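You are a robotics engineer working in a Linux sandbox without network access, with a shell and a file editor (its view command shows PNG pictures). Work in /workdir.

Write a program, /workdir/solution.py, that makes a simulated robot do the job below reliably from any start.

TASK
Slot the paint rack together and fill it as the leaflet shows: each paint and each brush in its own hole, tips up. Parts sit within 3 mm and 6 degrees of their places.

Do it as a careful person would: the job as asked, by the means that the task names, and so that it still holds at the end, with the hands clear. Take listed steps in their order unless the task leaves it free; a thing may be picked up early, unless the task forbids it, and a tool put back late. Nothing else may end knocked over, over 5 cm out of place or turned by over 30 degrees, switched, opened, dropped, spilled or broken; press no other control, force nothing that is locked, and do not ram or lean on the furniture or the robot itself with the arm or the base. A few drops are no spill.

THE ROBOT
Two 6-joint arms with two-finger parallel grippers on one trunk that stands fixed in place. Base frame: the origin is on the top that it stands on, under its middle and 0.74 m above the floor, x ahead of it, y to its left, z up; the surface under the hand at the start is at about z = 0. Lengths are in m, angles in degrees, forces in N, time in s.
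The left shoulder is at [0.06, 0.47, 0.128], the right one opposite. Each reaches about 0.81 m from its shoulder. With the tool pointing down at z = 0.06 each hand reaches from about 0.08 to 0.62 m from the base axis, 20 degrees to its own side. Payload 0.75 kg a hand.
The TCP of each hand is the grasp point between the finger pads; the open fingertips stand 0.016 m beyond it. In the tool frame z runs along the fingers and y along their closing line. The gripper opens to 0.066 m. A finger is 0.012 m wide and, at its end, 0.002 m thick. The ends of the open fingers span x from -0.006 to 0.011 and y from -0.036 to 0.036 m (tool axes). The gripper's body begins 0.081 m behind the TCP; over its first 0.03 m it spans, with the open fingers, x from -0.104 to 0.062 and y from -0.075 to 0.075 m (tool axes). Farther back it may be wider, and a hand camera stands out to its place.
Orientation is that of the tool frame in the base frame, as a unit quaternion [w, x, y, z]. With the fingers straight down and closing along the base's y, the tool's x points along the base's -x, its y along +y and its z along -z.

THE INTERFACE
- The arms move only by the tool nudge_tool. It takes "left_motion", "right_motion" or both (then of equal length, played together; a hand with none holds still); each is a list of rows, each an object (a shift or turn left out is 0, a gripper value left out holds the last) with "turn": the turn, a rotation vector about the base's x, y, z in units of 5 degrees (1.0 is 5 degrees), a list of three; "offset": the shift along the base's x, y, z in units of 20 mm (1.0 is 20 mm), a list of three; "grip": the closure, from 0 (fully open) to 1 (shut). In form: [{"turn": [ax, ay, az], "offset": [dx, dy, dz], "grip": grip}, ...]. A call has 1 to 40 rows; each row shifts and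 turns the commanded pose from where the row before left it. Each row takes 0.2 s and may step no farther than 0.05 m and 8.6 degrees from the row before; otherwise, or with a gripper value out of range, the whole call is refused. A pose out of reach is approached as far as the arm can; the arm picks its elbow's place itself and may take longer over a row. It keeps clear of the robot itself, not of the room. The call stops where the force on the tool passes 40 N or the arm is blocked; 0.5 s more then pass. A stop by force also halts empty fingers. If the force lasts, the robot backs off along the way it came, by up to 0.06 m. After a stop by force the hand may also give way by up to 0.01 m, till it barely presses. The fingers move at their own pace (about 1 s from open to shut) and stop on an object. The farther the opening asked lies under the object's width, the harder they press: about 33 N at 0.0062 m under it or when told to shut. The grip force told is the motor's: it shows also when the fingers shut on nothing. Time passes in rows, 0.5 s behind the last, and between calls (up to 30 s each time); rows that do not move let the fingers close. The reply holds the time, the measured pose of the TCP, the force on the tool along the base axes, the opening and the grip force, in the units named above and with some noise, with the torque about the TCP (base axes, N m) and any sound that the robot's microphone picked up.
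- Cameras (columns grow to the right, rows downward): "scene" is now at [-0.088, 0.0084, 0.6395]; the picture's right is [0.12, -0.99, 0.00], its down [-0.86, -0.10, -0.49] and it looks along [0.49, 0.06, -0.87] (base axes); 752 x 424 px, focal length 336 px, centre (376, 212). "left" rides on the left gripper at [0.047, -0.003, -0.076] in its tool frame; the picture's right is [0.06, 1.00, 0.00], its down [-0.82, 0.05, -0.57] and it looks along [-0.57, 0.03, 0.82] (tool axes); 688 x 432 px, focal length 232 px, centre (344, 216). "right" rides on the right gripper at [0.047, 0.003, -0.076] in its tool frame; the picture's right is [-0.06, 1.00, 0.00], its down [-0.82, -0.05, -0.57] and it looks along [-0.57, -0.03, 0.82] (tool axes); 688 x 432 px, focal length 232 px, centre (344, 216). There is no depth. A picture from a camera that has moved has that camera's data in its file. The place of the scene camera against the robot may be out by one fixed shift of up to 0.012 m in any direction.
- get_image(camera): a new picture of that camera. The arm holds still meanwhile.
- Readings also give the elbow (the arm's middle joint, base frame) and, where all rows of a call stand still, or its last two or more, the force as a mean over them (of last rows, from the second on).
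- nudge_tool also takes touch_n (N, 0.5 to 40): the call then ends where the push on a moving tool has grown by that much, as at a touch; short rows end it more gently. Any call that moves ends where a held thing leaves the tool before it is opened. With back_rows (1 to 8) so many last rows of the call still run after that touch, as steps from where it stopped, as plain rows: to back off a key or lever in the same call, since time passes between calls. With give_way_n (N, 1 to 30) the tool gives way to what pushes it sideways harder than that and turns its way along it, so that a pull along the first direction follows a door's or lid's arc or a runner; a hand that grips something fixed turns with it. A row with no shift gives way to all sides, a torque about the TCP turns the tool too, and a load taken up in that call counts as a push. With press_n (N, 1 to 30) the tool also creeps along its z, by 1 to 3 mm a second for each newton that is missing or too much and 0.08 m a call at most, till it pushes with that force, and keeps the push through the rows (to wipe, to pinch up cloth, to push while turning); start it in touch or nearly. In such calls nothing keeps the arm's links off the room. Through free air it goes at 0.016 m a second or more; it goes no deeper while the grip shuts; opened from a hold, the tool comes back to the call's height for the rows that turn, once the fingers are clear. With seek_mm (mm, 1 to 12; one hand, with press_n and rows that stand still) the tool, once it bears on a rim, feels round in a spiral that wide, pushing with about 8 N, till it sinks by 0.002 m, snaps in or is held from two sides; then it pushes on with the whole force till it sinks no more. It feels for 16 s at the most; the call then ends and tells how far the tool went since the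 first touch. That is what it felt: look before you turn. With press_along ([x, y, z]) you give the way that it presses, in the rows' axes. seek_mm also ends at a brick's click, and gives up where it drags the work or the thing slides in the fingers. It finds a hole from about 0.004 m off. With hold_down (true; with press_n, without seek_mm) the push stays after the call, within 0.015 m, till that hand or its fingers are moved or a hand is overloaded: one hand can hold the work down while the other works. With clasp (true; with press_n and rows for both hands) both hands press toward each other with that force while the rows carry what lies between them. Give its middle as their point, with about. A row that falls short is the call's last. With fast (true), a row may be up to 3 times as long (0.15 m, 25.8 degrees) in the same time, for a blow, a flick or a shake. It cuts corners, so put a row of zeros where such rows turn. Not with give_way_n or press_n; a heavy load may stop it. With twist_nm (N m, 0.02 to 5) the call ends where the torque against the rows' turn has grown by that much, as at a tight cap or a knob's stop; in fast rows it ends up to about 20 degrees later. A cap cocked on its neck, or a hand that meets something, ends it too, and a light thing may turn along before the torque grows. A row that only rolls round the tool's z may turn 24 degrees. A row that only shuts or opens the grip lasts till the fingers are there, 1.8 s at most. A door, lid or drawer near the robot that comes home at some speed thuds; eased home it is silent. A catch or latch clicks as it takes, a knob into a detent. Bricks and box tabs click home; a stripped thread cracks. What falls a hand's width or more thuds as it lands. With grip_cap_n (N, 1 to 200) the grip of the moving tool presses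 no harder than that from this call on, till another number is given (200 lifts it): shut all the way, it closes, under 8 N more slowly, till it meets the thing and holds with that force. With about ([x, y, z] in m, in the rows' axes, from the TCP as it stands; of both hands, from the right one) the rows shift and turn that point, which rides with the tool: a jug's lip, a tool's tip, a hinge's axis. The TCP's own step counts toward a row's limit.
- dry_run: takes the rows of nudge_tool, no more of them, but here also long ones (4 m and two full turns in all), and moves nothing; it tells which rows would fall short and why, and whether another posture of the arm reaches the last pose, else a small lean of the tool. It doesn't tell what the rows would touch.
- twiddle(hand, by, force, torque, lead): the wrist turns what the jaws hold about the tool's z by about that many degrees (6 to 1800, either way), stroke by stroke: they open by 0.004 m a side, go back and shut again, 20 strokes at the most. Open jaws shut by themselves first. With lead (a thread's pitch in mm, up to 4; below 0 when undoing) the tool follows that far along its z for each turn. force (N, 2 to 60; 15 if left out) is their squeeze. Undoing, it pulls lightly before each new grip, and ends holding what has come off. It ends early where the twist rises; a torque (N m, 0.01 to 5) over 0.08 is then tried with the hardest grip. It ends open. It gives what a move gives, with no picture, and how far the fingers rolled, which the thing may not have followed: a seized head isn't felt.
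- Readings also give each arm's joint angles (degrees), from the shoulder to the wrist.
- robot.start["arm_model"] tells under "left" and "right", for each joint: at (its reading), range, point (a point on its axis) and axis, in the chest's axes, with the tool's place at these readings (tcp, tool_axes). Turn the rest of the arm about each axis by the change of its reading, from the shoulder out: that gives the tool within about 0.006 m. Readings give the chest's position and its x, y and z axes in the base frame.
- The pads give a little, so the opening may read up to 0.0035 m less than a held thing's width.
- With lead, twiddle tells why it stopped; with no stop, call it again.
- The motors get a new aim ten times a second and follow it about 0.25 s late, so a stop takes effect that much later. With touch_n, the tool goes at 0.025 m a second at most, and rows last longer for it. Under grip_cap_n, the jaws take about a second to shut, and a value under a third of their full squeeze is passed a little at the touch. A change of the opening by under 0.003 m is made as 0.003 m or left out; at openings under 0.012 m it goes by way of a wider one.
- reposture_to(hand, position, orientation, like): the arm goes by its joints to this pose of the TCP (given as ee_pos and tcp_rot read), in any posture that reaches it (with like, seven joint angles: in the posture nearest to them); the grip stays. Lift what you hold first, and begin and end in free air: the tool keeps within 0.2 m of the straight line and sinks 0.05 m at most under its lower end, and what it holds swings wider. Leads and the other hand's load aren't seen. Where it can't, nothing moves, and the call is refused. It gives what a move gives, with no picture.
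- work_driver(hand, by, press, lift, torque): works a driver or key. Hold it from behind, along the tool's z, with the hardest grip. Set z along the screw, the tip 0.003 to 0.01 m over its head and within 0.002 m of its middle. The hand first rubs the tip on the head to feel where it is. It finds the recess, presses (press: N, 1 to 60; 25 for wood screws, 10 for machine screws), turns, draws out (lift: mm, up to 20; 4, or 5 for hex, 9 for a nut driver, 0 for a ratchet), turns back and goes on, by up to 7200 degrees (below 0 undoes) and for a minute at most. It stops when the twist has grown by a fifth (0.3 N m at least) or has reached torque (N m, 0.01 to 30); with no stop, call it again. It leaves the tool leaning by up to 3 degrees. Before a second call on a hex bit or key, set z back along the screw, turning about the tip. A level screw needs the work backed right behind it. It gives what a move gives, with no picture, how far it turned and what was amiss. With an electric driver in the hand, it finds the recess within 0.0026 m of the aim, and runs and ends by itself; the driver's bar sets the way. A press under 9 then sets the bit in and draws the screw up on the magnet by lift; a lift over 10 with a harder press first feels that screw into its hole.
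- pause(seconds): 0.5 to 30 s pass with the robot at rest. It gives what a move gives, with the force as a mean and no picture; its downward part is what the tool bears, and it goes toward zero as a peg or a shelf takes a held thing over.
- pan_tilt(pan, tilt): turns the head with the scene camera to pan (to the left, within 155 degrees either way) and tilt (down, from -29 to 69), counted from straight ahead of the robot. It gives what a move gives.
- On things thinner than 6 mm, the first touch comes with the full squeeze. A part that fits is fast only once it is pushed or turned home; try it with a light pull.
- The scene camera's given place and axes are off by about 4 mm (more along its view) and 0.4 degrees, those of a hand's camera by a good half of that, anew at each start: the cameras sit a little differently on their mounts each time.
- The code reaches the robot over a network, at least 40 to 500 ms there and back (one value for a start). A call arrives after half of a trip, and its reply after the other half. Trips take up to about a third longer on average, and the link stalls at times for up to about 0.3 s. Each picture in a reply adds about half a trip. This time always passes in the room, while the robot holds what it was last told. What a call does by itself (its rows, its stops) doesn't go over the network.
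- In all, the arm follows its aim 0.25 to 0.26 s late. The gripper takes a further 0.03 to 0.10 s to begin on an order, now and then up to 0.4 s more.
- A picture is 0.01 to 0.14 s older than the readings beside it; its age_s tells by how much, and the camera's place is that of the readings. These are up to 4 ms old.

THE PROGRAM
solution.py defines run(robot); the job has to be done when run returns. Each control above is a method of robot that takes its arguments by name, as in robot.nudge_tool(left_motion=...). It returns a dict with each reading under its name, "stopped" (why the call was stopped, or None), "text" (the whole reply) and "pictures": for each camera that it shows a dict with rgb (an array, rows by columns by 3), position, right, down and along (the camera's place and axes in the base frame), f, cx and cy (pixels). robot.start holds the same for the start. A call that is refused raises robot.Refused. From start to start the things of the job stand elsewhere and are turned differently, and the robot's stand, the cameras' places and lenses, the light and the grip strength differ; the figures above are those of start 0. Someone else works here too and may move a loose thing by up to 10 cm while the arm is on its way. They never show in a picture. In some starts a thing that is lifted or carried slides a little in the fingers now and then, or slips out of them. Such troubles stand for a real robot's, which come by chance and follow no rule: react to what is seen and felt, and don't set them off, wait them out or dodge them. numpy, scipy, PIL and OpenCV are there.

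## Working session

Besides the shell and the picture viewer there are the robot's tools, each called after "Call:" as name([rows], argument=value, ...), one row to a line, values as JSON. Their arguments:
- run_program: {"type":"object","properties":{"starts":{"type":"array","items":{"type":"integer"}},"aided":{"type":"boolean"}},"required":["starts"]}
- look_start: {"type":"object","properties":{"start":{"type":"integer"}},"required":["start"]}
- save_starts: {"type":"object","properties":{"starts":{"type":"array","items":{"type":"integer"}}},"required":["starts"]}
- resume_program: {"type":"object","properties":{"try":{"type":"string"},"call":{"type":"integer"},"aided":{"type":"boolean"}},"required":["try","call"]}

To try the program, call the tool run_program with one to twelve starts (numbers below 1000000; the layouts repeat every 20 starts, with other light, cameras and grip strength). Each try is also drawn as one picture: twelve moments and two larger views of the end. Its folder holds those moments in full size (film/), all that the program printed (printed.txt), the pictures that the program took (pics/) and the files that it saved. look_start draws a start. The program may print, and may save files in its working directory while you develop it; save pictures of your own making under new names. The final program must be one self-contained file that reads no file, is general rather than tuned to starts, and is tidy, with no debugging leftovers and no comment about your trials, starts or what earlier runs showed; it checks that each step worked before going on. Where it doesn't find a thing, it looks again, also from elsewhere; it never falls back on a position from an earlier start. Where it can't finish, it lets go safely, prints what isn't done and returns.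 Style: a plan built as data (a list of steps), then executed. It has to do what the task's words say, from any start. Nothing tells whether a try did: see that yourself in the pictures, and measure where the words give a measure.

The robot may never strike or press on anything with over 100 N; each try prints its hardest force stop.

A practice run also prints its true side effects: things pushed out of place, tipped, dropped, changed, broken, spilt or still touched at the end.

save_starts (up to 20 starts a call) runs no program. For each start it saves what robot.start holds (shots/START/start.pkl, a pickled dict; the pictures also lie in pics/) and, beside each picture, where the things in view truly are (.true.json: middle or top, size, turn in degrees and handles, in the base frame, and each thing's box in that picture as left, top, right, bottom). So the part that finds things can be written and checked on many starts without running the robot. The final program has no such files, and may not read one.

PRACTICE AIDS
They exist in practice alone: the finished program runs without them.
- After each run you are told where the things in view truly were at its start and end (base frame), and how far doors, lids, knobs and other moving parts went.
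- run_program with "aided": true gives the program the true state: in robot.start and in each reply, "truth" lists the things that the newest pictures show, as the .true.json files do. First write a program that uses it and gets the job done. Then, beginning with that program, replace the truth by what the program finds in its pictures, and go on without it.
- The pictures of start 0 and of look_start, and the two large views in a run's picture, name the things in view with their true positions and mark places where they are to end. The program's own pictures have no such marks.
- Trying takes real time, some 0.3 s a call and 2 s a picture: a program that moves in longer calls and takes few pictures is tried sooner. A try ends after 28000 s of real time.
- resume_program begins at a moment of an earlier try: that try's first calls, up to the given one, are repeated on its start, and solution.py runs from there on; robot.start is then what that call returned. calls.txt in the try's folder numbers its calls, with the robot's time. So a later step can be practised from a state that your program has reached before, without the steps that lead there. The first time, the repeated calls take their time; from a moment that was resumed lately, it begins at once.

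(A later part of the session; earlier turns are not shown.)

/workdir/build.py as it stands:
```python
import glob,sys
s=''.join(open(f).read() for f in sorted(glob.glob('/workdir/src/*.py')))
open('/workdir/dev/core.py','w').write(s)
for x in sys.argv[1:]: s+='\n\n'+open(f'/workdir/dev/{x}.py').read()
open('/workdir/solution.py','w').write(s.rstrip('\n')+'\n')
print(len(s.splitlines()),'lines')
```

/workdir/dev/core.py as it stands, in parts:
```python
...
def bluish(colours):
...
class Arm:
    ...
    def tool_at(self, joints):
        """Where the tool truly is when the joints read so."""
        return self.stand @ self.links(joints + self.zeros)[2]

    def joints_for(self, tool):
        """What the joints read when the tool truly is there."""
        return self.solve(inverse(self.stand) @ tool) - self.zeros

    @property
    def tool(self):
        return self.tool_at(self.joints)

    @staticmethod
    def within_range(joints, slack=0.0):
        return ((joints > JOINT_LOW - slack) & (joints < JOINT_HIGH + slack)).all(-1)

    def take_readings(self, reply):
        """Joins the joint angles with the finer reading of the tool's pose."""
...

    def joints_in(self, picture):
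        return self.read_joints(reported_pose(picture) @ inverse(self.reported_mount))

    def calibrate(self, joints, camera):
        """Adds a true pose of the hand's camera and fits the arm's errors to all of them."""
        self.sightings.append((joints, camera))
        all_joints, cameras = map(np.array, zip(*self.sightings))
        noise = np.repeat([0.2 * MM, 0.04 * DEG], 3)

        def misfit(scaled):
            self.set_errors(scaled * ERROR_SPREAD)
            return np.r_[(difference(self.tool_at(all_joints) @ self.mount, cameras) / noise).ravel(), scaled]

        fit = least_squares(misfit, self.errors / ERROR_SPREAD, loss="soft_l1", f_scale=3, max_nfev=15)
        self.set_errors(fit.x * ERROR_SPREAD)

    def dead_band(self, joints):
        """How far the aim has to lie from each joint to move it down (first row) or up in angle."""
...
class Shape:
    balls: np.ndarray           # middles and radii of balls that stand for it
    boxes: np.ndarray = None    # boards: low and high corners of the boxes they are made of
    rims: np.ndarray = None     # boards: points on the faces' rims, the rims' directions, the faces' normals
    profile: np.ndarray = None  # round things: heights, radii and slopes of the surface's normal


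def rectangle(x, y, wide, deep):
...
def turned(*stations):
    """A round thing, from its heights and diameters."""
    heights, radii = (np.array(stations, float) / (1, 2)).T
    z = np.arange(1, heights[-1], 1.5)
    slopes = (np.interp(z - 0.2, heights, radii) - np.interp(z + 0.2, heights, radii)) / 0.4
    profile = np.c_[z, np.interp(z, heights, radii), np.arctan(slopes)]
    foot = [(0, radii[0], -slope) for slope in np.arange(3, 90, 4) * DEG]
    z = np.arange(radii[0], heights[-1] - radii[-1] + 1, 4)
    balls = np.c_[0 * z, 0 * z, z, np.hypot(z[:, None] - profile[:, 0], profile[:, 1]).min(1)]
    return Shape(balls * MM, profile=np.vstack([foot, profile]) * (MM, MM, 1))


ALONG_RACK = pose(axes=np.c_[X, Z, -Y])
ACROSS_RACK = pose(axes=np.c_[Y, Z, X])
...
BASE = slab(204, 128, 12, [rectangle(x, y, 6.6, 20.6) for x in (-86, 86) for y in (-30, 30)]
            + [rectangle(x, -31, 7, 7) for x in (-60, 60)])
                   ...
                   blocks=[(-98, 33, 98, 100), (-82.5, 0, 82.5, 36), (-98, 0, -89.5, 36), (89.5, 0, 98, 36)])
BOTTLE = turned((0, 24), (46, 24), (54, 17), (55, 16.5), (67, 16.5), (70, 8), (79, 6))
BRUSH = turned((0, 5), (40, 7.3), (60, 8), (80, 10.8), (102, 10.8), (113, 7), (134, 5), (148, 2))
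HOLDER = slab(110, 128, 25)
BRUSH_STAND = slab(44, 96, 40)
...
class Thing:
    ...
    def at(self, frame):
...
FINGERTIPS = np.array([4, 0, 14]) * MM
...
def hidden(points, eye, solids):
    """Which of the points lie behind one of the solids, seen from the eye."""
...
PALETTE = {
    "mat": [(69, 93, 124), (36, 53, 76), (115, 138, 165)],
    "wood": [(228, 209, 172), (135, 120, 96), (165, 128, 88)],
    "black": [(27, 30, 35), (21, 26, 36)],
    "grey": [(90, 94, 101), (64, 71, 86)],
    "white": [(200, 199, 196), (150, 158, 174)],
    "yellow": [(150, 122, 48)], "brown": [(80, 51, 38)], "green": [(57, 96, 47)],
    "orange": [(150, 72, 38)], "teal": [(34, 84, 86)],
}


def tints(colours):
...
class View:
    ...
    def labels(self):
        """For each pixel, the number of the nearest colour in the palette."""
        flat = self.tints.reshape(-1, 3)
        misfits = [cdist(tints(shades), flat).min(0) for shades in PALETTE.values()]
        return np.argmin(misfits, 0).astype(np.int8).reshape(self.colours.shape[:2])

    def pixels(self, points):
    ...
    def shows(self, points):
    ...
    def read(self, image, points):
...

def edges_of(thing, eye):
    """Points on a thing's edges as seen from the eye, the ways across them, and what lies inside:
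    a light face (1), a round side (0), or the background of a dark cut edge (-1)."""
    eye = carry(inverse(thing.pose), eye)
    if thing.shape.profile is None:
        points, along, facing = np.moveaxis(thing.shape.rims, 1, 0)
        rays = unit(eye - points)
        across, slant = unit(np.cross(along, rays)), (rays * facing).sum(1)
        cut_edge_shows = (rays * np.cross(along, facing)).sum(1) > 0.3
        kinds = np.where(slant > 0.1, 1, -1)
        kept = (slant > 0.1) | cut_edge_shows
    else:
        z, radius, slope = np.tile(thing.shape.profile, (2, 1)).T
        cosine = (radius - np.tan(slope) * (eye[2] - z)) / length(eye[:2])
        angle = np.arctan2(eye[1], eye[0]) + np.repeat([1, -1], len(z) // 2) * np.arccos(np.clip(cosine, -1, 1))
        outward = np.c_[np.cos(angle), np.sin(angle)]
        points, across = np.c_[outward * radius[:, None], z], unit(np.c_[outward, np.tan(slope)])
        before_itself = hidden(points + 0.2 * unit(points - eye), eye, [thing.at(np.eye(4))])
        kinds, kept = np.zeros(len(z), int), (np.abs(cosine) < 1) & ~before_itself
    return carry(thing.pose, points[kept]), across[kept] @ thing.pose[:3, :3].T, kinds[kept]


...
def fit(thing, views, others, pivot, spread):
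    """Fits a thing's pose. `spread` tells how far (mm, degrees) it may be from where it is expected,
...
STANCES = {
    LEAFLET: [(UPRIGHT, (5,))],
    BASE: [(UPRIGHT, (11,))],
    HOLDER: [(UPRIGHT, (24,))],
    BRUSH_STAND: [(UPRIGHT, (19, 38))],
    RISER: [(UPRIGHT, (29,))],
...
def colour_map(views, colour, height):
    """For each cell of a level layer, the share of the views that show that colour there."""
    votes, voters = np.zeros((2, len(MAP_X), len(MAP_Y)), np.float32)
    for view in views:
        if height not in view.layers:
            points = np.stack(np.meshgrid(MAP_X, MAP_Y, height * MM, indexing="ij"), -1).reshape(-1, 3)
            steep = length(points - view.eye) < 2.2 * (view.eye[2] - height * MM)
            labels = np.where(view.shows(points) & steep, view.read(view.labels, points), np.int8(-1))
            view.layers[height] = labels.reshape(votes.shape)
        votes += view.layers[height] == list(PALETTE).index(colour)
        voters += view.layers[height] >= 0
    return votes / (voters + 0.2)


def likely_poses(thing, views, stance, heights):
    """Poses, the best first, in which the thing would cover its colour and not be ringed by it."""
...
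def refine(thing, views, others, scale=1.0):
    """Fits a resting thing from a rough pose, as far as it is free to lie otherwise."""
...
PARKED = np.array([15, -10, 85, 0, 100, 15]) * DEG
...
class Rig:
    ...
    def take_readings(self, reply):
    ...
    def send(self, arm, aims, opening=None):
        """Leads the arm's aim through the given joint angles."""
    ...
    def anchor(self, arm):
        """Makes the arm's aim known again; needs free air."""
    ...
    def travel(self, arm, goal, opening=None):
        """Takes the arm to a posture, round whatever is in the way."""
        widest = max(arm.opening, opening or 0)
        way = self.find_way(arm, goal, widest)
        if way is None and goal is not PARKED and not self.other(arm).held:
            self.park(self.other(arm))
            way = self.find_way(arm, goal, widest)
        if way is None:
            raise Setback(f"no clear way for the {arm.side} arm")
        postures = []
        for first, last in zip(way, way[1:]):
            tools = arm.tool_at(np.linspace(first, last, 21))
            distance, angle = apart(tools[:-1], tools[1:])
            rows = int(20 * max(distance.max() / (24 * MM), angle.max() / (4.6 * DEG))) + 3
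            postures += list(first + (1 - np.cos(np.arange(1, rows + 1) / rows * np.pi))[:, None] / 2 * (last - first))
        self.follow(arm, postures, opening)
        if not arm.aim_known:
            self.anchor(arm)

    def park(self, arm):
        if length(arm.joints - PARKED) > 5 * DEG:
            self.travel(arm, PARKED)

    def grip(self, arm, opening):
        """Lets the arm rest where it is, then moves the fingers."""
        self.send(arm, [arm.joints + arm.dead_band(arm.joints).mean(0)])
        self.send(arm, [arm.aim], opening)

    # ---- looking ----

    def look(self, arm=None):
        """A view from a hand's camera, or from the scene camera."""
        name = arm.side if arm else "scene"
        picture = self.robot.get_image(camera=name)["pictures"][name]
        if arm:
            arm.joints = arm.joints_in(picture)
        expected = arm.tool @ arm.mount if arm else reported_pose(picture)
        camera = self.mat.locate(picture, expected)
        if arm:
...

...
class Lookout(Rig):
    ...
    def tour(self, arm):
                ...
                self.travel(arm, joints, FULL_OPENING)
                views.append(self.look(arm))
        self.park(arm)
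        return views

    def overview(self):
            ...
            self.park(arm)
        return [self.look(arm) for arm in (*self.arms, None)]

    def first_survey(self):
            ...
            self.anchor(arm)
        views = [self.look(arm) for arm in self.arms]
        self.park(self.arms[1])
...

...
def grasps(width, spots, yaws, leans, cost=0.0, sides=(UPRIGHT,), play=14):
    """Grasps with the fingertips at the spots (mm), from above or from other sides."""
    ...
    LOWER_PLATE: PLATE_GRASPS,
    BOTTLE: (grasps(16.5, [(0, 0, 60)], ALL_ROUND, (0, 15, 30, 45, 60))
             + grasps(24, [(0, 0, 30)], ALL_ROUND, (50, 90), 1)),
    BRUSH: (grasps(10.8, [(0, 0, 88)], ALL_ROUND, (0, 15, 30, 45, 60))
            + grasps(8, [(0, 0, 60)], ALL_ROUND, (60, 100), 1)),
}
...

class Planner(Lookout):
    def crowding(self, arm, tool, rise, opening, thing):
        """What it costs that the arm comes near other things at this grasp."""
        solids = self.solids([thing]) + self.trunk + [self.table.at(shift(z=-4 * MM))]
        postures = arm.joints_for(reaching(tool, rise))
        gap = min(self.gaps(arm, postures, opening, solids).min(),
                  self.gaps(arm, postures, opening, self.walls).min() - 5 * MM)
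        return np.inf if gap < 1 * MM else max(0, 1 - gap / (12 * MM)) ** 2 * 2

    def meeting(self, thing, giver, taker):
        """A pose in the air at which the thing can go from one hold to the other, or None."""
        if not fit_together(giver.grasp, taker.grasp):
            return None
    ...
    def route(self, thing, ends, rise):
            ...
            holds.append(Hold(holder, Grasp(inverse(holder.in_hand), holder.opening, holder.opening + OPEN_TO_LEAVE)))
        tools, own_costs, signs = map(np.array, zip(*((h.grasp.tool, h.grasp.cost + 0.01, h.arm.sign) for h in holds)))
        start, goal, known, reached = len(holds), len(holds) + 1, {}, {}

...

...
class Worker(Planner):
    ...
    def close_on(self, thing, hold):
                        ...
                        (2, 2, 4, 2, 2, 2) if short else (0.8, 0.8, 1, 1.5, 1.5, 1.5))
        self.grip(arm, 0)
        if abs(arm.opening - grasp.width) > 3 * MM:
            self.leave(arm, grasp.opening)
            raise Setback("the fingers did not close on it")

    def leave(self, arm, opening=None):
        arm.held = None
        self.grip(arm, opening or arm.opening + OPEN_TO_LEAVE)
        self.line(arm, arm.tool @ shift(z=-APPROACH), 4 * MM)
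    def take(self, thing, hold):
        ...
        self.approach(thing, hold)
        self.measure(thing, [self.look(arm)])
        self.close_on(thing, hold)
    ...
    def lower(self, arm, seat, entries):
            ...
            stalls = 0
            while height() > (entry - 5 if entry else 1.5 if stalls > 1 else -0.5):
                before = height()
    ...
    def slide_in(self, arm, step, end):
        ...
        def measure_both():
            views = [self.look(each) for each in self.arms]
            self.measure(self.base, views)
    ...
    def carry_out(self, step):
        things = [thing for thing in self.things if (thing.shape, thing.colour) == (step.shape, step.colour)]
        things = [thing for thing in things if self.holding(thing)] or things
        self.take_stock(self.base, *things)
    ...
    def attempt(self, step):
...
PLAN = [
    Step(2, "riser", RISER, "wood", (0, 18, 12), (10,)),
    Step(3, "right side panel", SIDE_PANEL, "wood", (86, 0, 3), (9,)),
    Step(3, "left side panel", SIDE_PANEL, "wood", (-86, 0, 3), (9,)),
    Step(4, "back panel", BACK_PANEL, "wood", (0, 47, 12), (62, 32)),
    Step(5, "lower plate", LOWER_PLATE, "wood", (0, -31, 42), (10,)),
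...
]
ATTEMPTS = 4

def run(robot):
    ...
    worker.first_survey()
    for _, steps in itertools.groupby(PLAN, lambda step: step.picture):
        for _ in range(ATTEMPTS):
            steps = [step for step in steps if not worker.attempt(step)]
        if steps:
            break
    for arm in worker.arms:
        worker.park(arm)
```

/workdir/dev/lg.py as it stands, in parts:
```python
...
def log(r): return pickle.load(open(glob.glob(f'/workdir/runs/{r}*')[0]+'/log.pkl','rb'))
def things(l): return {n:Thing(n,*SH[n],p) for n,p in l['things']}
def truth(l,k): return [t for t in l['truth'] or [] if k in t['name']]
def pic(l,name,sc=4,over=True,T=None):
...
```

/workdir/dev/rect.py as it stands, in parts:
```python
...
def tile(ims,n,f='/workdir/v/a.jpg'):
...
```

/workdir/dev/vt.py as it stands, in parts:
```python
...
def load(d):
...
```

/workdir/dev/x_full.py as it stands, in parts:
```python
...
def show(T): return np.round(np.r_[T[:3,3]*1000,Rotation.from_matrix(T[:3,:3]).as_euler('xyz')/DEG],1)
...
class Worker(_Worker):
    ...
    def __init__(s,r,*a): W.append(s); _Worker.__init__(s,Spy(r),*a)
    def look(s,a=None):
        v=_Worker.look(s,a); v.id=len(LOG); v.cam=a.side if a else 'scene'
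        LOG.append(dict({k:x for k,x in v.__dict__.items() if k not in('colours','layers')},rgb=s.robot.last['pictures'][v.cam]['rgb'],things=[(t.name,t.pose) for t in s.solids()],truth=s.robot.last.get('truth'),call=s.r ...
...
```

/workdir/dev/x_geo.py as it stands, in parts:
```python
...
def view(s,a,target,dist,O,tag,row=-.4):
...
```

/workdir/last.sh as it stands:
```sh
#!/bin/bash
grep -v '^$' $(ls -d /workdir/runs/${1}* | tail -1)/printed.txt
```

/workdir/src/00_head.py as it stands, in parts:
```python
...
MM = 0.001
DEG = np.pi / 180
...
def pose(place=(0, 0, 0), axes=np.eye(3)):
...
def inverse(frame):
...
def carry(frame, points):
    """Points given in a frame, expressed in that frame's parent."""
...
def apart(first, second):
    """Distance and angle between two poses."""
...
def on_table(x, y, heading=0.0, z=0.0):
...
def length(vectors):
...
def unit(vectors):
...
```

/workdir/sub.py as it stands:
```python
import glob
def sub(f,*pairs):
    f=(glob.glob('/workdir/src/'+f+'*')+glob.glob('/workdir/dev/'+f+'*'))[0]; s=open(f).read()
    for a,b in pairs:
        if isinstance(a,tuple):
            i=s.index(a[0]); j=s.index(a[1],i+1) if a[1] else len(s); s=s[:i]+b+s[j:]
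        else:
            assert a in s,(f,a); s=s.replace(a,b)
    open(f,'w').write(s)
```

View /workdir/v/a.jpg

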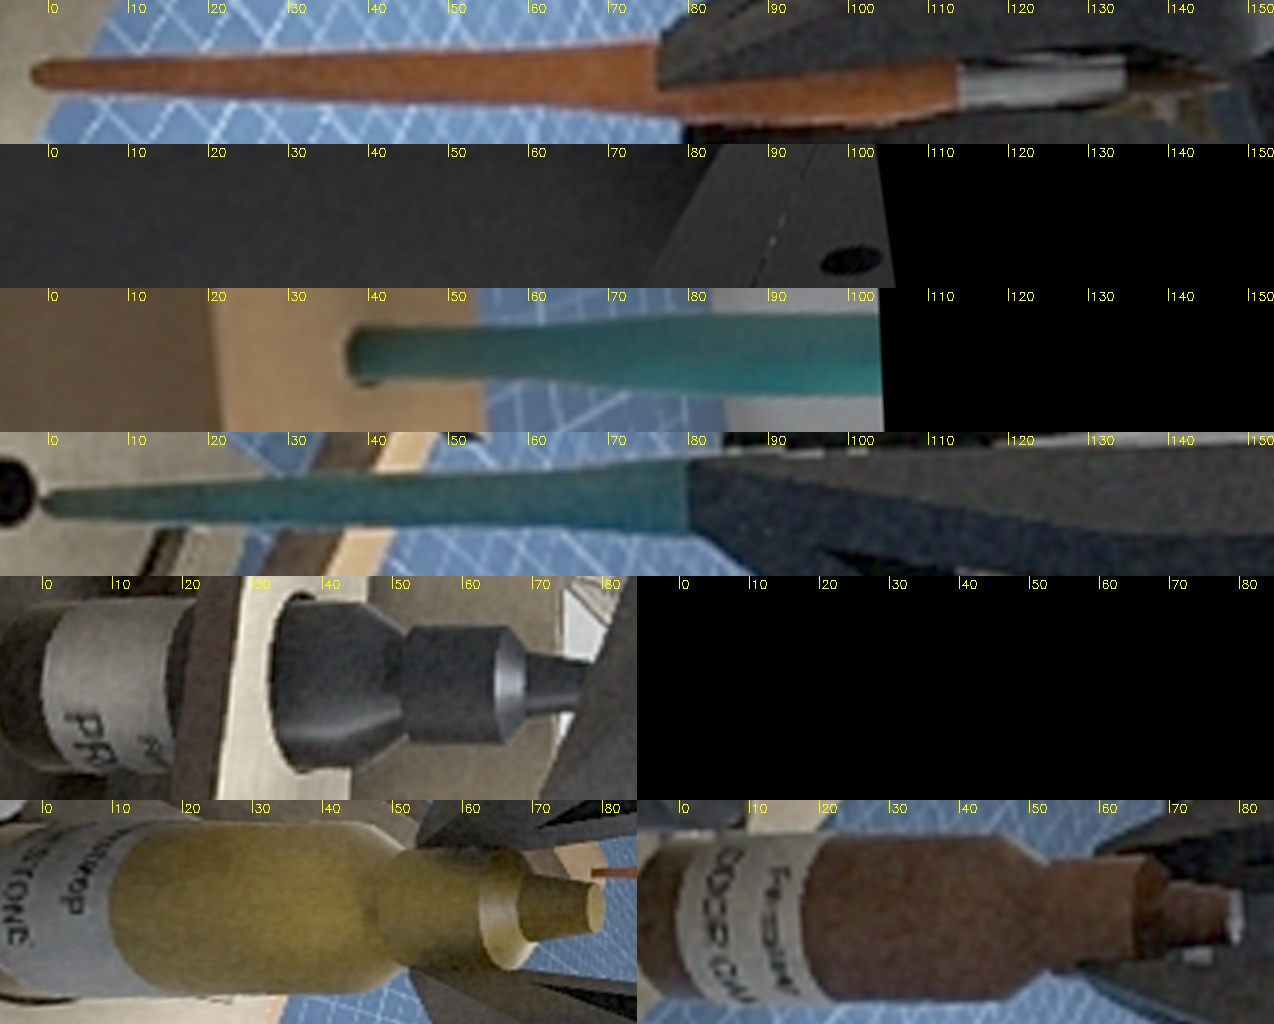

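```bash
cd /workdir && grep closed runs/018_start27/printed.txt | tail -4; ./last.sh 018_start22 | grep -A3 'STEP lower' | head -0;  ./last.sh 018_start22 | grep -v '^   \.' | grep -A3 'STEP lower' | head -9; cat > t1.py <<'E'
from dev.lg import *
tr=pickle.load(open('runs/018_start27/trace.pkl','rb'))
for n,k,kw,rep in tr[1413:1436]:
    if k=='nudge_tool': print(n,len(kw['right_motion']),np.sum([r['offset'] for r in kw['right_motion']],0)*20,np.array(rep['right_ee_pos'])*1000,np.delete(rep['right_joint angles'],2),rep['right_wrist_force'])
L=log('018_start22'); l=[l for l in L if 237<l['call']<245][0]; print(show(things(l)['lower plate'].pose),truth(l,'lower'))
a=pic(l,'lower plate',1.5)
L=log('018_start28'); b=L[18]['rgb'][60:330,200:560,::-1]
tile([a,b],2)
E
python3 t1.py
```

```text
  closed 1312 14 [-2.7  3.4  1.9  0.9 -0.4  0.5] 0.0163
  closed 1364 9 [ 0.5 -0.7 -0.6  0.3  0.1  1.2] 0.0163
  closed 1415 20 [ 0.5 -0.9  8.3 -0.4 -0.5 -0.7] 0.0094
  closed 1567 8 [ 0.6 -0.7  2.5 -0.7 -0.6  0.5] 0.0095
STEP lower plate 232 417 341
 route 237 r[0,0,3]w14l0
  fit lower plate [61] [-0.1  0.1 -0.3  0.1 -0.2  0.1] 0.98 254
  closed 239 15 [ -7.2   2.7 -57.7  -0.7  -1.   -0.7] 0.03
--
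STEP lower plate 306 531 407
 route 312 r[0,0,3]w14l0
  fit lower plate [75] [ 0.2 -0.5 -0.6  0.1 -0.4 -0.1] 0.98 255
  closed 314 15 [ -9.2   2.6 -56.5  -0.5  -0.5  -0.7] 0.03
1414 13 [ 178.2   35.7 -158.5] [ 533.8 -356.2  152.3] [ 12.6  36.5  50.8   2.4 103.9  24.2] [-16.6, -2.9, -5.3]
1416 11 [-10.5   2.7 -31.6] [ 523.9 -354.5  109. ] [13.  34.5 62.6  2.3 94.1 24. ] [19.3, 4.5, 0.6]
1417 1 [ 4.4 -0.  -2. ] [ 526.5 -353.5  108.5] [13.  34.4 62.7  2.4 93.2 23.9] [10.3, 1.9, -0.8]
1418 1 [-2.6 -0.2  1.3] [ 525.  -353.9  109. ] [13.  34.4 62.7  2.4 93.6 23.9] [-0.4, -0.1, -3.7]
1419 1 [-1.2 -0.3  0. ] [ 525.5 -353.9  108.3] [13.  34.3 62.9  2.4 93.2 23.9] [19.0, 4.8, 1.2]
1420 1 [-0.1 -0.1 -3.5] [ 524.7 -354.1  107.5] [13.  34.2 63.2  2.4 93.1 23.9] [7.1, 2.3, -1.8]
1421 1 [-0.1 -0.   3. ] [ 523.9 -354.1  107.5] [13.  33.8 63.9  2.4 92.6 23.9] [19.7, 5.0, 0.8]
1422 1 [ 0.5  0.3 -1.3] [ 523.9 -354.1  107.6] [13.  33.8 64.   2.4 92.5 23.9] [19.1, 4.5, 1.0]
1423 1 [ 0.  -0.   1.6] [ 523.8 -354.1  107.8] [13.  33.7 64.   2.4 92.5 23.9] [11.7, 2.7, -1.7]
1424 1 [-0.1  0.   0.1] [ 523.8 -354.1  108. ] [13.  33.7 64.   2.4 92.5 23.9] [11.5, 2.6, -1.7]
1425 3 [ -4.    0.8 -22.5] [ 521.8 -354.5  100.5] [13.2 34.  65.   2.1 91.9 24.1] [1.0, 0.1, 4.3]
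1426 1 [-0.6  1.3 -5.3] [ 520.6 -354.1   94.9] [13.2 34.1 66.   2.2 90.9 23.8] [2.6, 1.1, 4.1]
1427 1 [ 2.1 -1.8 14.7] [ 520.2 -354.    95.8] [13.2 34.  65.9  2.2 91.2 23.5] [-3.0, 0.0, -3.7]
1428 1 [-0.2  0.1  0.3] [ 520.6 -354.1   97.4] [13.2 34.  65.6  2.2 91.4 23.5] [4.5, 1.4, -2.7]
1429 1 [ 0.1 -0.1  0.5] [ 520.6 -354.1   97.6] [13.2 34.  65.6  2.2 91.4 23.5] [4.6, 0.8, -3.0]
1430 1 [ 3.2  0.8 -0.7] [ 524.1 -353.1   97.1] [13.2 34.  65.6  2.3 90.4 23.4] [16.4, 4.7, 0.6]
1431 1 [-2.2 -0.3  0.6] [ 523.4 -353.1   97.2] [13.2 33.9 65.7  2.3 90.5 23.4] [17.0, 2.9, -1.5]
1432 1 [-0.2  0.1  0. ] [ 522.2 -353.4   97.4] [13.2 33.9 65.7  2.3 90.8 23.1] [6.0, 1.8, -3.0]
1433 1 [-0.4 -0.1  0. ] [ 521.1 -353.4   97.8] [13.2 33.9 65.7  2.4 91.2 23.5] [5.1, 1.7, -1.4]
1434 1 [-1.9 -0.1 -6.4] [ 519.7 -354.2   91.8] [13.2 33.9 66.9  2.4 90.1 23.3] [3.0, 0.7, -2.9]
1435 1 [0. 0. 0.] [ 519.4 -354.3   91.5] [13.2 33.9 67.   2.4 90.1 23.3] [17.0, 4.4, 0.7]
1436 14 [-3.3  0.6 57. ] [ 517.5 -353.7  141.9] [13.2 32.1 60.3  2.7 98.5 23.4] [2.0, 0.3, -6.2]
[ 209.7 -279.9    8.9  -24.6   -0.   111.2] [{'name': 'lower hole plate', 'centre': [0.21, -0.286, 0.012], 'size': [0.196, 0.044, 0.006], 'yaw': -69.0, 'tilt': 25, 'foot_top_z': [0.0, 0.024]}]
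```

View /workdir/v/a.jpg

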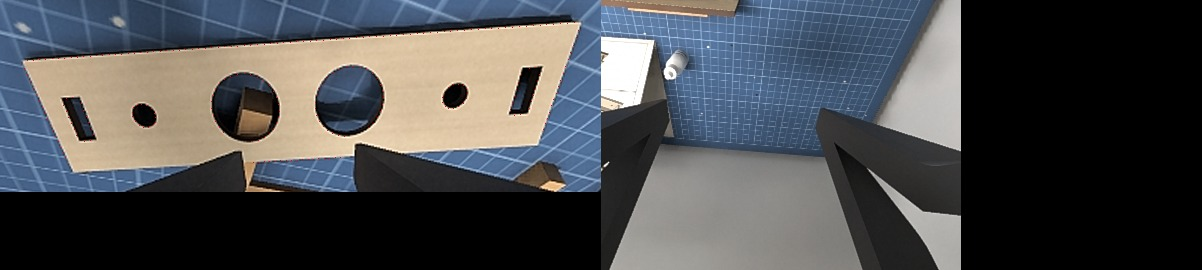

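```bash
cd /workdir && cat > t1.py <<'E'
from dev.lg import *
tr=pickle.load(open('runs/018_start27/trace.pkl','rb'))
for n,k,kw,rep in tr:
    if k=='nudge_tool' and 'right_motion' in kw:
        q=np.delete(rep['right_joint angles'],2)-PARKED/DEG
        if length(q)<5: print(n,q,end=';')
L=log('018_start28'); V=[load(l) for l in L if l['call']<=37]; print([v.cam for v in V])
t=Thing('base',BASE); 
for sc,T in likely_poses(t,V,*STANCES[BASE][0])[:5]: print(round(sc,2),show(T))
T=on_table(.276,-.022,-11*DEG); print(refine(t.at(T),V,[]))
m=colour_map(V,'wood',11); w=colour_map(V,'white',11)
tile([V[-1].rgb[60:330,200:560,::-1]]+[cv2.cvtColor((x[::-1,::-1]*255).astype('u1'),8) for x in (m,w)],3)
for v in V:
    p=carry(T,np.array([[0,-.03,.012]]))
    if v.shows(p)[0]: print(v.cam,v.read(v.rgb,p),np.median(v.colours[bluish(v.colours)],0),list(PALETTE)[v.read(v.labels,p)[0]])
E
python3 t1.py
```

```text
6 [-0.1  0.3 -0.2  0.2  0.3  0.1];34 [-0.1 -0.1 -0.1 -0.1  0.3  0.1];80 [-0.2  0.   0.   0.2  0.3  0. ];152 [ 1.4  0.7  0.1 -0.9 -0.9 -3.7];153 [-0.2  0.2 -0.3  0.   0.5 -0.2];230 [-0.2 -0.2 -0.1 -0.1  0.1 -0.2];292 [-0.2  0.1 -0.1  0.   0.3  0.1];334 [-0.2  0.1  0.2  0.2 -0.2 -1.1];335 [-0.5 -0.3  0.5  0.2 -0.1 -0.6];375 [-0.1 -0.1  0.4  0.2 -0.2 -1.3];376 [-0.6 -0.3  0.5  0.5 -0.2 -0.6];490 [-0.4 -0.4  0.5  0.2  0.1 -0.3];610 [-0.6 -0.4  0.6  0.2  0.1 -0.6];628 [-0.4 -0.5  0.6  0.4 -0.1 -0.5];696 [-0.1 -0.8  1.1  0.4 -0.3  0. ];828 [-0.2 -0.7  1.1  0.2 -0.4 -0.3];846 [ 0.1 -0.8  1.2  0.  -0.5  0.1];962 [-0.2 -0.5  1.   0.3 -0.5 -0.1];993 [ 0.3 -0.8  0.9  0.  -0.4  0. ];1037 [-0.1 -0.5  1.1  0.1 -0.4 -0.1];1156 [-0.1 -0.7  1.2  0.  -1.  -0.1];1262 [-0.1 -0.4  0.9  0.1 -0.6 -0.4];1307 [-0.1 -0.6  1.3  0.2 -0.6 -0.3];1358 [ 0.  -0.7  1.3 -0.1 -0.6 -0.3];1410 [-0.1 -0.6  1.2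 -0.1 -0.4 -0.2];1562 [-0.1 -0.4  0.8  0.3 -0.4 -0.1];1700 [-0.1 -0.5  0.6 -0.4 -0.2 -0.3];1869 [-0.4 -0.2  0.2 -0.1 -0.2 -0.5];1890 [-0.1 -0.5  0.4  0.  -0.4 -0.3];1902 [-0.1 -0.2  0.2 -0.3 -0.3 -0.3];1931 [ 0.  -0.4  0.4 -0.2 -0.5 -0.1];['left', 'right', 'left', 'left', 'left', 'left', 'left', 'left', 'right', 'right', 'right', 'right', 'right', 'right', 'right', 'left', 'right', 'scene']
0.69 [ 533. -646.    0.    0.    0.    0.]
0.69 [ 533. -643.    0.    0.    0.    0.]
0.69 [ 533. -640.    0.    0.    0.    0.]
0.69 [ 533. -637.    0.    0.    0.    0.]
0.66 [ 281. -640.    0.    0.    0.    0.]
Fit(pose=array([[ 1. ,  0.2,  0. ,  0.3],
       [-0.2,  1. , -0. , -0. ],
       [-0. ,  0. ,  1. , -0. ],
       [ 0. ,  0. ,  0. ,  1. ]]), match=0.9873121869782971, edges=1193.0)
left [[254 255 231]] [ 90.3 117.3 152.8] white
left [[254 254 231]] [ 79.1 104.7 138.5] white
left [[255 255 249]] [ 82.1 108.2 143. ] white
right [[255 242 209]] [ 84.4 107.8 139.3] white
right [[255 252 222]] [ 93.  119.4 153.2] white
right [[254 254 226]] [ 95.9 122.1 155.7] white
right [[255 245 212]] [ 85.  109.5 141.7] white
scene [[216 201 182]] [ 62.3  86.3 125.3] wood
```

View /workdir/v/a.jpg

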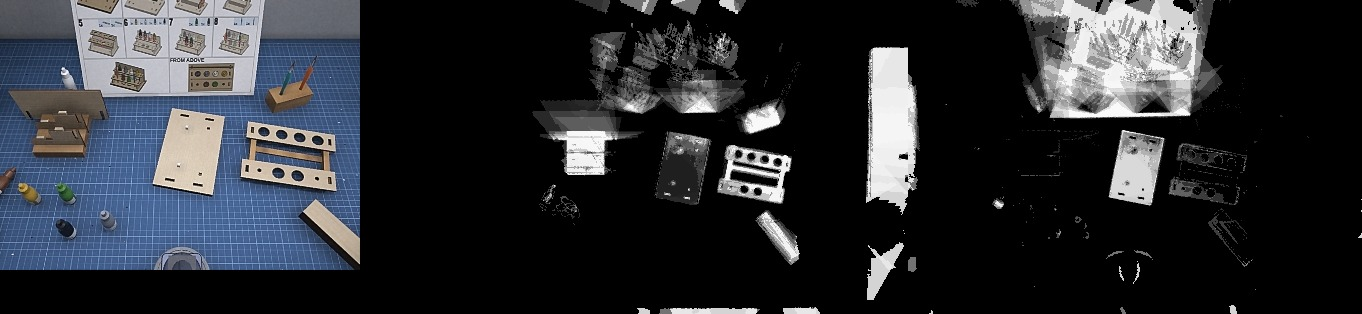

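```bash
cd /workdir
python3 - <<'E'
from sub import sub
sub('20',(("    def joints_in(","    def calibrate("),''))
sub('30',
("    profile: np.ndarray = None  # round things: heights, radii and slopes of the surface's normal\n",
"    profile: np.ndarray = None  # round things: heights, radii and slopes of the surface's normal\n    creases: np.ndarray = None  # round things: heights, radii, bearings, and the slopes below and above\n"),
(("    foot = [(0, radii[0]","ALONG_RACK ="),'''    bends = np.r_[-np.pi / 2, np.arctan2(-np.diff(radii), np.diff(heights)), np.pi / 2]
    creases = [(height * MM, radius * MM, bearing, below, above)
               for height, radius, below, above in zip(heights, radii, bends, bends[1:]) if above > below
               for bearing in np.linspace(0, 2 * np.pi, int(4 * radius) + 8, endpoint=False)]
    z = np.arange(radii[0], heights[-1] - radii[-1] + 1, 4)
    balls = np.c_[0 * z, 0 * z, z, np.hypot(z[:, None] - profile[:, 0], profile[:, 1]).min(1)]
    return Shape(balls * MM, profile=profile * (MM, MM, 1), creases=np.array(creases))


'''),
(("BOTTLE = turned(","HOLDER ="),'''BOTTLE = turned((0, 24), (46, 24), (53, 16.8), (67, 16.8), (70.5, 8.5), (79, 6.5))
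BRUSH = turned((0, 3.6), (20, 5.4), (44, 6.7), (61, 7.1), (76, 9.5), (90, 10.4), (104, 10.4), (114, 6.3), (134, 5),
               (139, 5.2), (148, 0.8))
'''))
sub('50',
(("        z, radius, slope = np.tile(","    return carry(thing.pose, points[kept])"),'''        z, radius, angle, slope = outline_of_round(thing.shape, eye)
        outward = np.c_[np.cos(angle), np.sin(angle)]
        points, across = np.c_[outward * radius[:, None], z], unit(np.c_[outward, np.tan(slope)])
        before_itself = hidden(points + 0.2 * unit(points - eye), eye, [thing.at(np.eye(4))])
        kinds, kept = np.zeros(len(z), int), ~before_itself
'''),
("def edges_of(thing, eye):",'''def outline_of_round(shape, eye):
    """Heights, radii, bearings and slopes of the places where the eye's rays graze a round shape."""
    off_axis, bearing = length(eye[:2]), np.arctan2(eye[1], eye[0])
    z, radius, slope = np.tile(shape.profile[::int(length(eye) / max(off_axis, MM))], (2, 1)).T
    cosine = (radius - np.tan(slope) * (eye[2] - z)) / max(off_axis, MM)
    angle = bearing + np.repeat([1, -1], len(z) // 2) * np.arccos(np.clip(cosine, -1, 1))
    on_sides = np.c_[z, radius, angle, slope][np.abs(cosine) < 1]
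    z, radius, angle, below, above = shape.creases.T
    slope = np.arctan((radius - off_axis * np.cos(angle - bearing)) / (eye[2] - z))
    return np.vstack([on_sides, np.c_[z, radius, angle, slope][(below < slope) & (slope < above)]]).T


def edges_of(thing, eye):'''),
('''        return np.argmin(misfits, 0).astype(np.int8).reshape(self.colours.shape[:2])
''','''        nearest = np.argmin(misfits, 0).reshape(self.colours.shape[:2])
        return np.where(self.colours[..., 0] > 244, GLARE, nearest).astype(np.int8)
'''),
('''"teal": [(34, 84, 86)],
}
''','''"teal": [(34, 84, 86)],
}
GLARE = len(PALETTE)  # too bright to tell wood from white
'''))
sub('60',('''        voters += view.layers''','''        votes += (view.layers[height] == GLARE) & (colour in ("wood", "white"))
        voters += view.layers'''))
sub('70',
('''        if not arm.aim_known:
            self.anchor(arm)
''','''        if goal is PARKED or not arm.aim_known:
            self.anchor(arm)
'''),
(("    def grip(","    # ---- looking"),'''    def relax(self, arm):
        self.send(arm, [arm.joints + arm.dead_band(arm.joints).mean(0)])

    def grip(self, arm, opening):
        self.send(arm, [arm.aim], opening)

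'''),
('''    def look(self, arm=None):
        """A view from a hand's camera, or from the scene camera."""
''','''    def look(self, *arms):
        """Views from these hands' cameras, once the arms are at rest; None stands for the scene camera."""
        self.take_readings(self.robot.pause(seconds=0.5))
        return [self.view_from(arm) for arm in arms]

    def view_from(self, arm):
'''),
('''        if arm:
            arm.joints = arm.joints_in(picture)
''',''))
sub('75',("views.append(self.look(arm))","views += self.look(arm)"),
("[self.look(arm) for arm in (*self.arms, None)]","self.look(*self.arms, None)"),
("[self.look(arm) for arm in self.arms]","self.look(*self.arms)"))
sub('80',("grasps(16.5,","grasps(16.8,"),("grasps(10.8, [(0, 0, 88)]","grasps(10.4, [(0, 0, 92)]"),("grasps(8, [(0, 0, 60)]","grasps(7, [(0, 0, 56)]"))
sub('85',('''class Planner(Lookout):
''','''class Planner(Lookout):
    def __init__(self, robot, parts):
        super().__init__(robot, parts)
        self.failed_grasps = []

    def grasp_cost(self, thing, grasp):
        """A grasp costs more if one like it has failed on this thing."""
        return 0.01 + grasp.cost + sum(
            2 + 2 * (failed is grasp) for tried, failed in self.failed_grasps if tried is thing
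            and failed.width == grasp.width and length(carry(failed.tool - grasp.tool, FINGERTIPS)) < 5 * MM)

'''),
("        tools, own_costs, signs = map(np.array, zip(*((h.grasp.tool, h.grasp.cost + 0.01, h.arm.sign) for h in holds)))\n",
'''        tools, signs = np.array([hold.grasp.tool for hold in holds]), np.array([hold.arm.sign for hold in holds])
        own_costs = np.array([self.grasp_cost(thing, hold.grasp) for hold in holds])
'''))
sub('90',("[self.look(arm)]","self.look(arm)"),("[self.look(arm) for arm in (*self.arms, None)]","self.look(*self.arms, None)"),
("[self.look(each) for each in self.arms]","self.look(*self.arms)"),("[self.look(arm) for arm in self.arms]","self.look(*self.arms)"),
('''        self.grip(arm, 0)
        if abs(arm.opening - grasp.width) > 3 * MM:
''','''        if apart(arm.tool @ tips, thing.pose @ grasp.tool @ tips)[0] < 4 * MM:
            self.grip(arm, 0)
        if not -3.5 * MM < arm.opening - grasp.width < 2 * MM:
            self.failed_grasps.append((thing, grasp))
'''),
('''        arm.held = None
        self.grip(''','''        self.relax(arm)
        arm.held = None
        self.grip('''),
('''            while height() > (entry - 5 if entry else 1.5 if stalls > 1 else -0.5):''',
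'''            while height() > (entry - 5 if entry else 2.5 if stalls > 4 else 1.2 if stalls > 1 else -0.7):'''),
('''        things = [thing for thing in self.things if (thing.shape, thing.colour) == (step.shape, step.colour)]
''','''        things = [thing for thing in self.things if step.takes(thing)]
'''),
('''    @property
    def rise(self):''','''    def takes(self, thing):
        return thing is not None and (thing.shape, thing.colour) == (self.shape, self.colour)

    @property
    def rise(self):'''))
sub('95',(("    for _, steps in","    for arm in worker.arms:"),'''    for _, steps in itertools.groupby(PLAN, lambda step: step.picture):
        tries = dict.fromkeys(steps, 0)
        while tries:
            step = min(tries, key=lambda step: (not any(step.takes(arm.held) for arm in worker.arms), tries[step]))
            tries[step] += 1
            if tries[step] > ATTEMPTS:
                return
            if worker.attempt(step):
                del tries[step]
'''),("ATTEMPTS = 4","ATTEMPTS = 3"))
sub('x_full',("def look(s,a=None):","def view_from(s,a):"),("_Worker.look(s,a)","_Worker.view_from(s,a)"))
E
python3 build.py x_full
cat > t1.py <<'E'
from dev.lg import *
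L=log('018_start27'); R=[]
for a,b in zip(L,L[1:]):
    if (a['cam'],b['cam'])!=('left','right') or b['call']!=a['call']+1: continue
    D=things(a)
    for n,t in D.items():
        if t.shape.profile is None: continue
        for tool in a['tools']:
            p=carry(inverse(t.pose)@tool,FINGERTIPS); T=truth(a,n.split()[0])+truth(b,n.split()[0])
            if length(p[:2])<.008 and .04<p[2]<.095 and T and t.pose[2,3]>.05:
                O=[x for x in D.values() if x is not t]; V=[load(a),load(b)]
                f=fit(t,V,O,tool@pose(FINGERTIPS),(2,1,2,2,3,1.5)); e=(carry(f.pose,(0,0,T[0]['size'][2]/2))-T[0]['centre'])*1000
                R.append([*e,np.arccos(f.pose[2,2])/DEG-T[0]['tilt'],f.match])
                if length(e)>1.6 or f.match<.6: print(a['id'],n,e,round(f.match,2),int(f.edges),(carry(t.pose,(0,0,T[0]['size'][2]/2))-T[0]['centre'])*1000)
print(len(R),np.mean(R,0).round(2).tolist(),np.std(R,0).round(2).tolist())
E
python3 t1.py
```

```text
1776 lines
89 black paint [-1.3  1.  -0.1] 0.71 186 [0.8 3.  1.1]
93 black paint [ 0.2  0.7 -1.7] 0.65 186 [-0.1  2.7 -2.5]
95 black paint [ 0.4  1.1 -2.8] 0.64 189 [ 0.1  3.  -3.6]
97 black paint [-0.8  0.8  2.2] 0.82 61 [-0.3  0.6 -2.2]
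105 grey paint [0.  2.2 8.5] 0.62 162 [1.2 2.9 7. ]
107 grey paint [0.7 0.9 8. ] 0.64 168 [1.3 2.7 7.5]
109 grey paint [0.2 2.  8.3] 0.52 167 [1.4 3.3 7.5]
111 grey paint [-2.3  0.4  5.8] 0.75 48 [-3.4  0.6  8.3]
122 grey paint [-213.3 -361.5  225.5] 0.44 82 [-213.6 -361.4  223.7]
124 grey paint [-214.3 -359.6  221.7] 0.46 86 [-213.7 -361.3  222.7]
126 grey paint [-214.4 -361.5  220.6] 0.48 90 [-214.4 -361.5  220.2]
128 grey paint [-215.5 -362.4  221.2] 0.43 85 [-214.6 -361.9  219.8]
130 grey paint [-83.7   6.2 276.4] 0.1 77 [-84.5   4.6 276.4]
136 yellow paint [0.7 1.5 0.9] 0.79 248 [-0.1  1.9  2.1]
138 yellow paint [-0.5  1.5  1.1] 0.73 233 [-1.   1.7  2.4]
140 yellow paint [0.1 1.6 5.3] 0.68 231 [-0.5  1.7  5.2]
142 yellow paint [-0.4  1.9  5.6] 0.62 225 [-1.5  2.9  4.6]
144 yellow paint [1.1 0.9 5.1] 0.8 110 [1.  1.2 6.1]
155 black paint [-0.1  1.5  0.8] 0.7 181 [ 1.1 -0.2  3. ]
157 black paint [1.1 0.5 1.4] 0.72 183 [1.5 2.3 3.2]
159 black paint [0.4 1.2 1.1] 0.73 176 [0.9 2.4 3. ]
161 black paint [0.1 0.5 1.7] 0.74 175 [0.9 2.1 3. ]
194 yellow paint [-1.   1.8  5.2] 0.58 177 [-0.4  2.1  6.8]
204 yellow paint [-1.6  0.3  1.6] 0.78 50 [-2.2  0.4  0.4]
213 yellow paint [-0.2  1.4  1. ] 0.79 177 [1.1 3.  3.8]
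253 orange brush [0.6 1.6 1.5] 0.84 175 [1.5 1.4 0.3]
255 orange brush [0.1 0.4 2.9] 0.88 160 [ 0.2 -0.7  1.5]
257 orange brush [-0.3  0.3  1.9] 0.82 166 [-0.7 -1.5  1.8]
261 orange brush [0.1 1.5 2.5] 0.83 170 [-0.3 -0.2  4.9]
263 orange brush [-0.7 -1.2  6.3] 0.55 33 [-0.5 -0.5  6. ]
309 teal brush [-179.1  158.2  285.1] 0.11 104 [-179.6  153.2  284.6]
312 teal brush [-204.   469.8  138.4] 0.24 270 [-204.1  469.5  138.2]
314 teal brush [-179.7  155.6  284.4] 0.12 111 [-178.2  152.2  283.7]
323 teal brush [-178.4  155.5  284.3] 0.14 108 [-179.9  151.4  284.6]
326 teal brush [-201.9  468.   137.6] 0.28 271 [-203.6  468.8  136.6]
74 [-25.5, 0.29, 32.2, -7.42, 0.71] [65.89, 118.28, 80.44, 20.7, 0.2]
```

```bash
cd /workdir && cat >> dev/lg.py <<'E'
def strip(ims,f='v/a.jpg',H=520,W=300):
    ims=[a if a.shape[0]>a.shape[1] else np.rot90(a) for a in ims]; ims=[cv2.resize(a,None,fx=min(1,H/a.shape[0],W/a.shape[1]),fy=min(1,H/a.shape[0],W/a.shape[1]),interpolation=3) for a in ims]
    h=max(i.shape[0] for i in ims); im=np.hstack([np.pad(i,((0,h-i.shape[0]),(0,2),(0,0))) for i in ims]); cv2.imwrite('/workdir/'+f,(255*(im/255)**.75).astype('u1'))
E
cat > t1.py <<'E'
from dev.lg import *
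L=log('018_start27'); ims=[]
for i,n,k in((105,'grey paint',0),(140,'yellow paint',0),(255,'orange brush',1)):
    a,b=L[i],L[i+1]; D=things(a); t=D.pop(n); T=(truth(a,n.split()[0])+truth(b,n.split()[0]))[0]; O=list(D.values()); V=[load(a),load(b)]; piv=a['tools'][k]@pose(FINGERTIPS)
    err=lambda P:(carry(P,(0,0,T['size'][2]/2))-T['centre'])
    for sc in (1,4):
        f=fit(t,V,O,piv,np.multiply((2,1,2,2,3,1.5),sc)); print(n,sc,err(f.pose)*1000,round(f.match,2))
    f=fit(t.at(pose(-err(t.pose))@t.pose),V,O,piv,(.5,.5,.5,1,1,1)); print(' true',err(f.pose)*1000,round(f.match,2))
    ims+=[pic(l,n,3,T=f.pose) for l in(a,b)]
strip(ims)
E
python3 t1.py
```

```text
grey paint 1 [0.  2.2 8.5] 0.62
grey paint 4 [0.4 0.9 1.1] 0.72
 true [0.2 0.8 0.5] 0.74
yellow paint 1 [0.1 1.6 5.3] 0.68
yellow paint 4 [0.3 1.  5.3] 0.71
 true [0.1 1.3 0.6] 0.78
orange brush 1 [0.1 0.4 2.9] 0.88
orange brush 4 [0.6 0.8 3. ] 0.85
 true [ 0.   0.3 -0.1] 0.9
```

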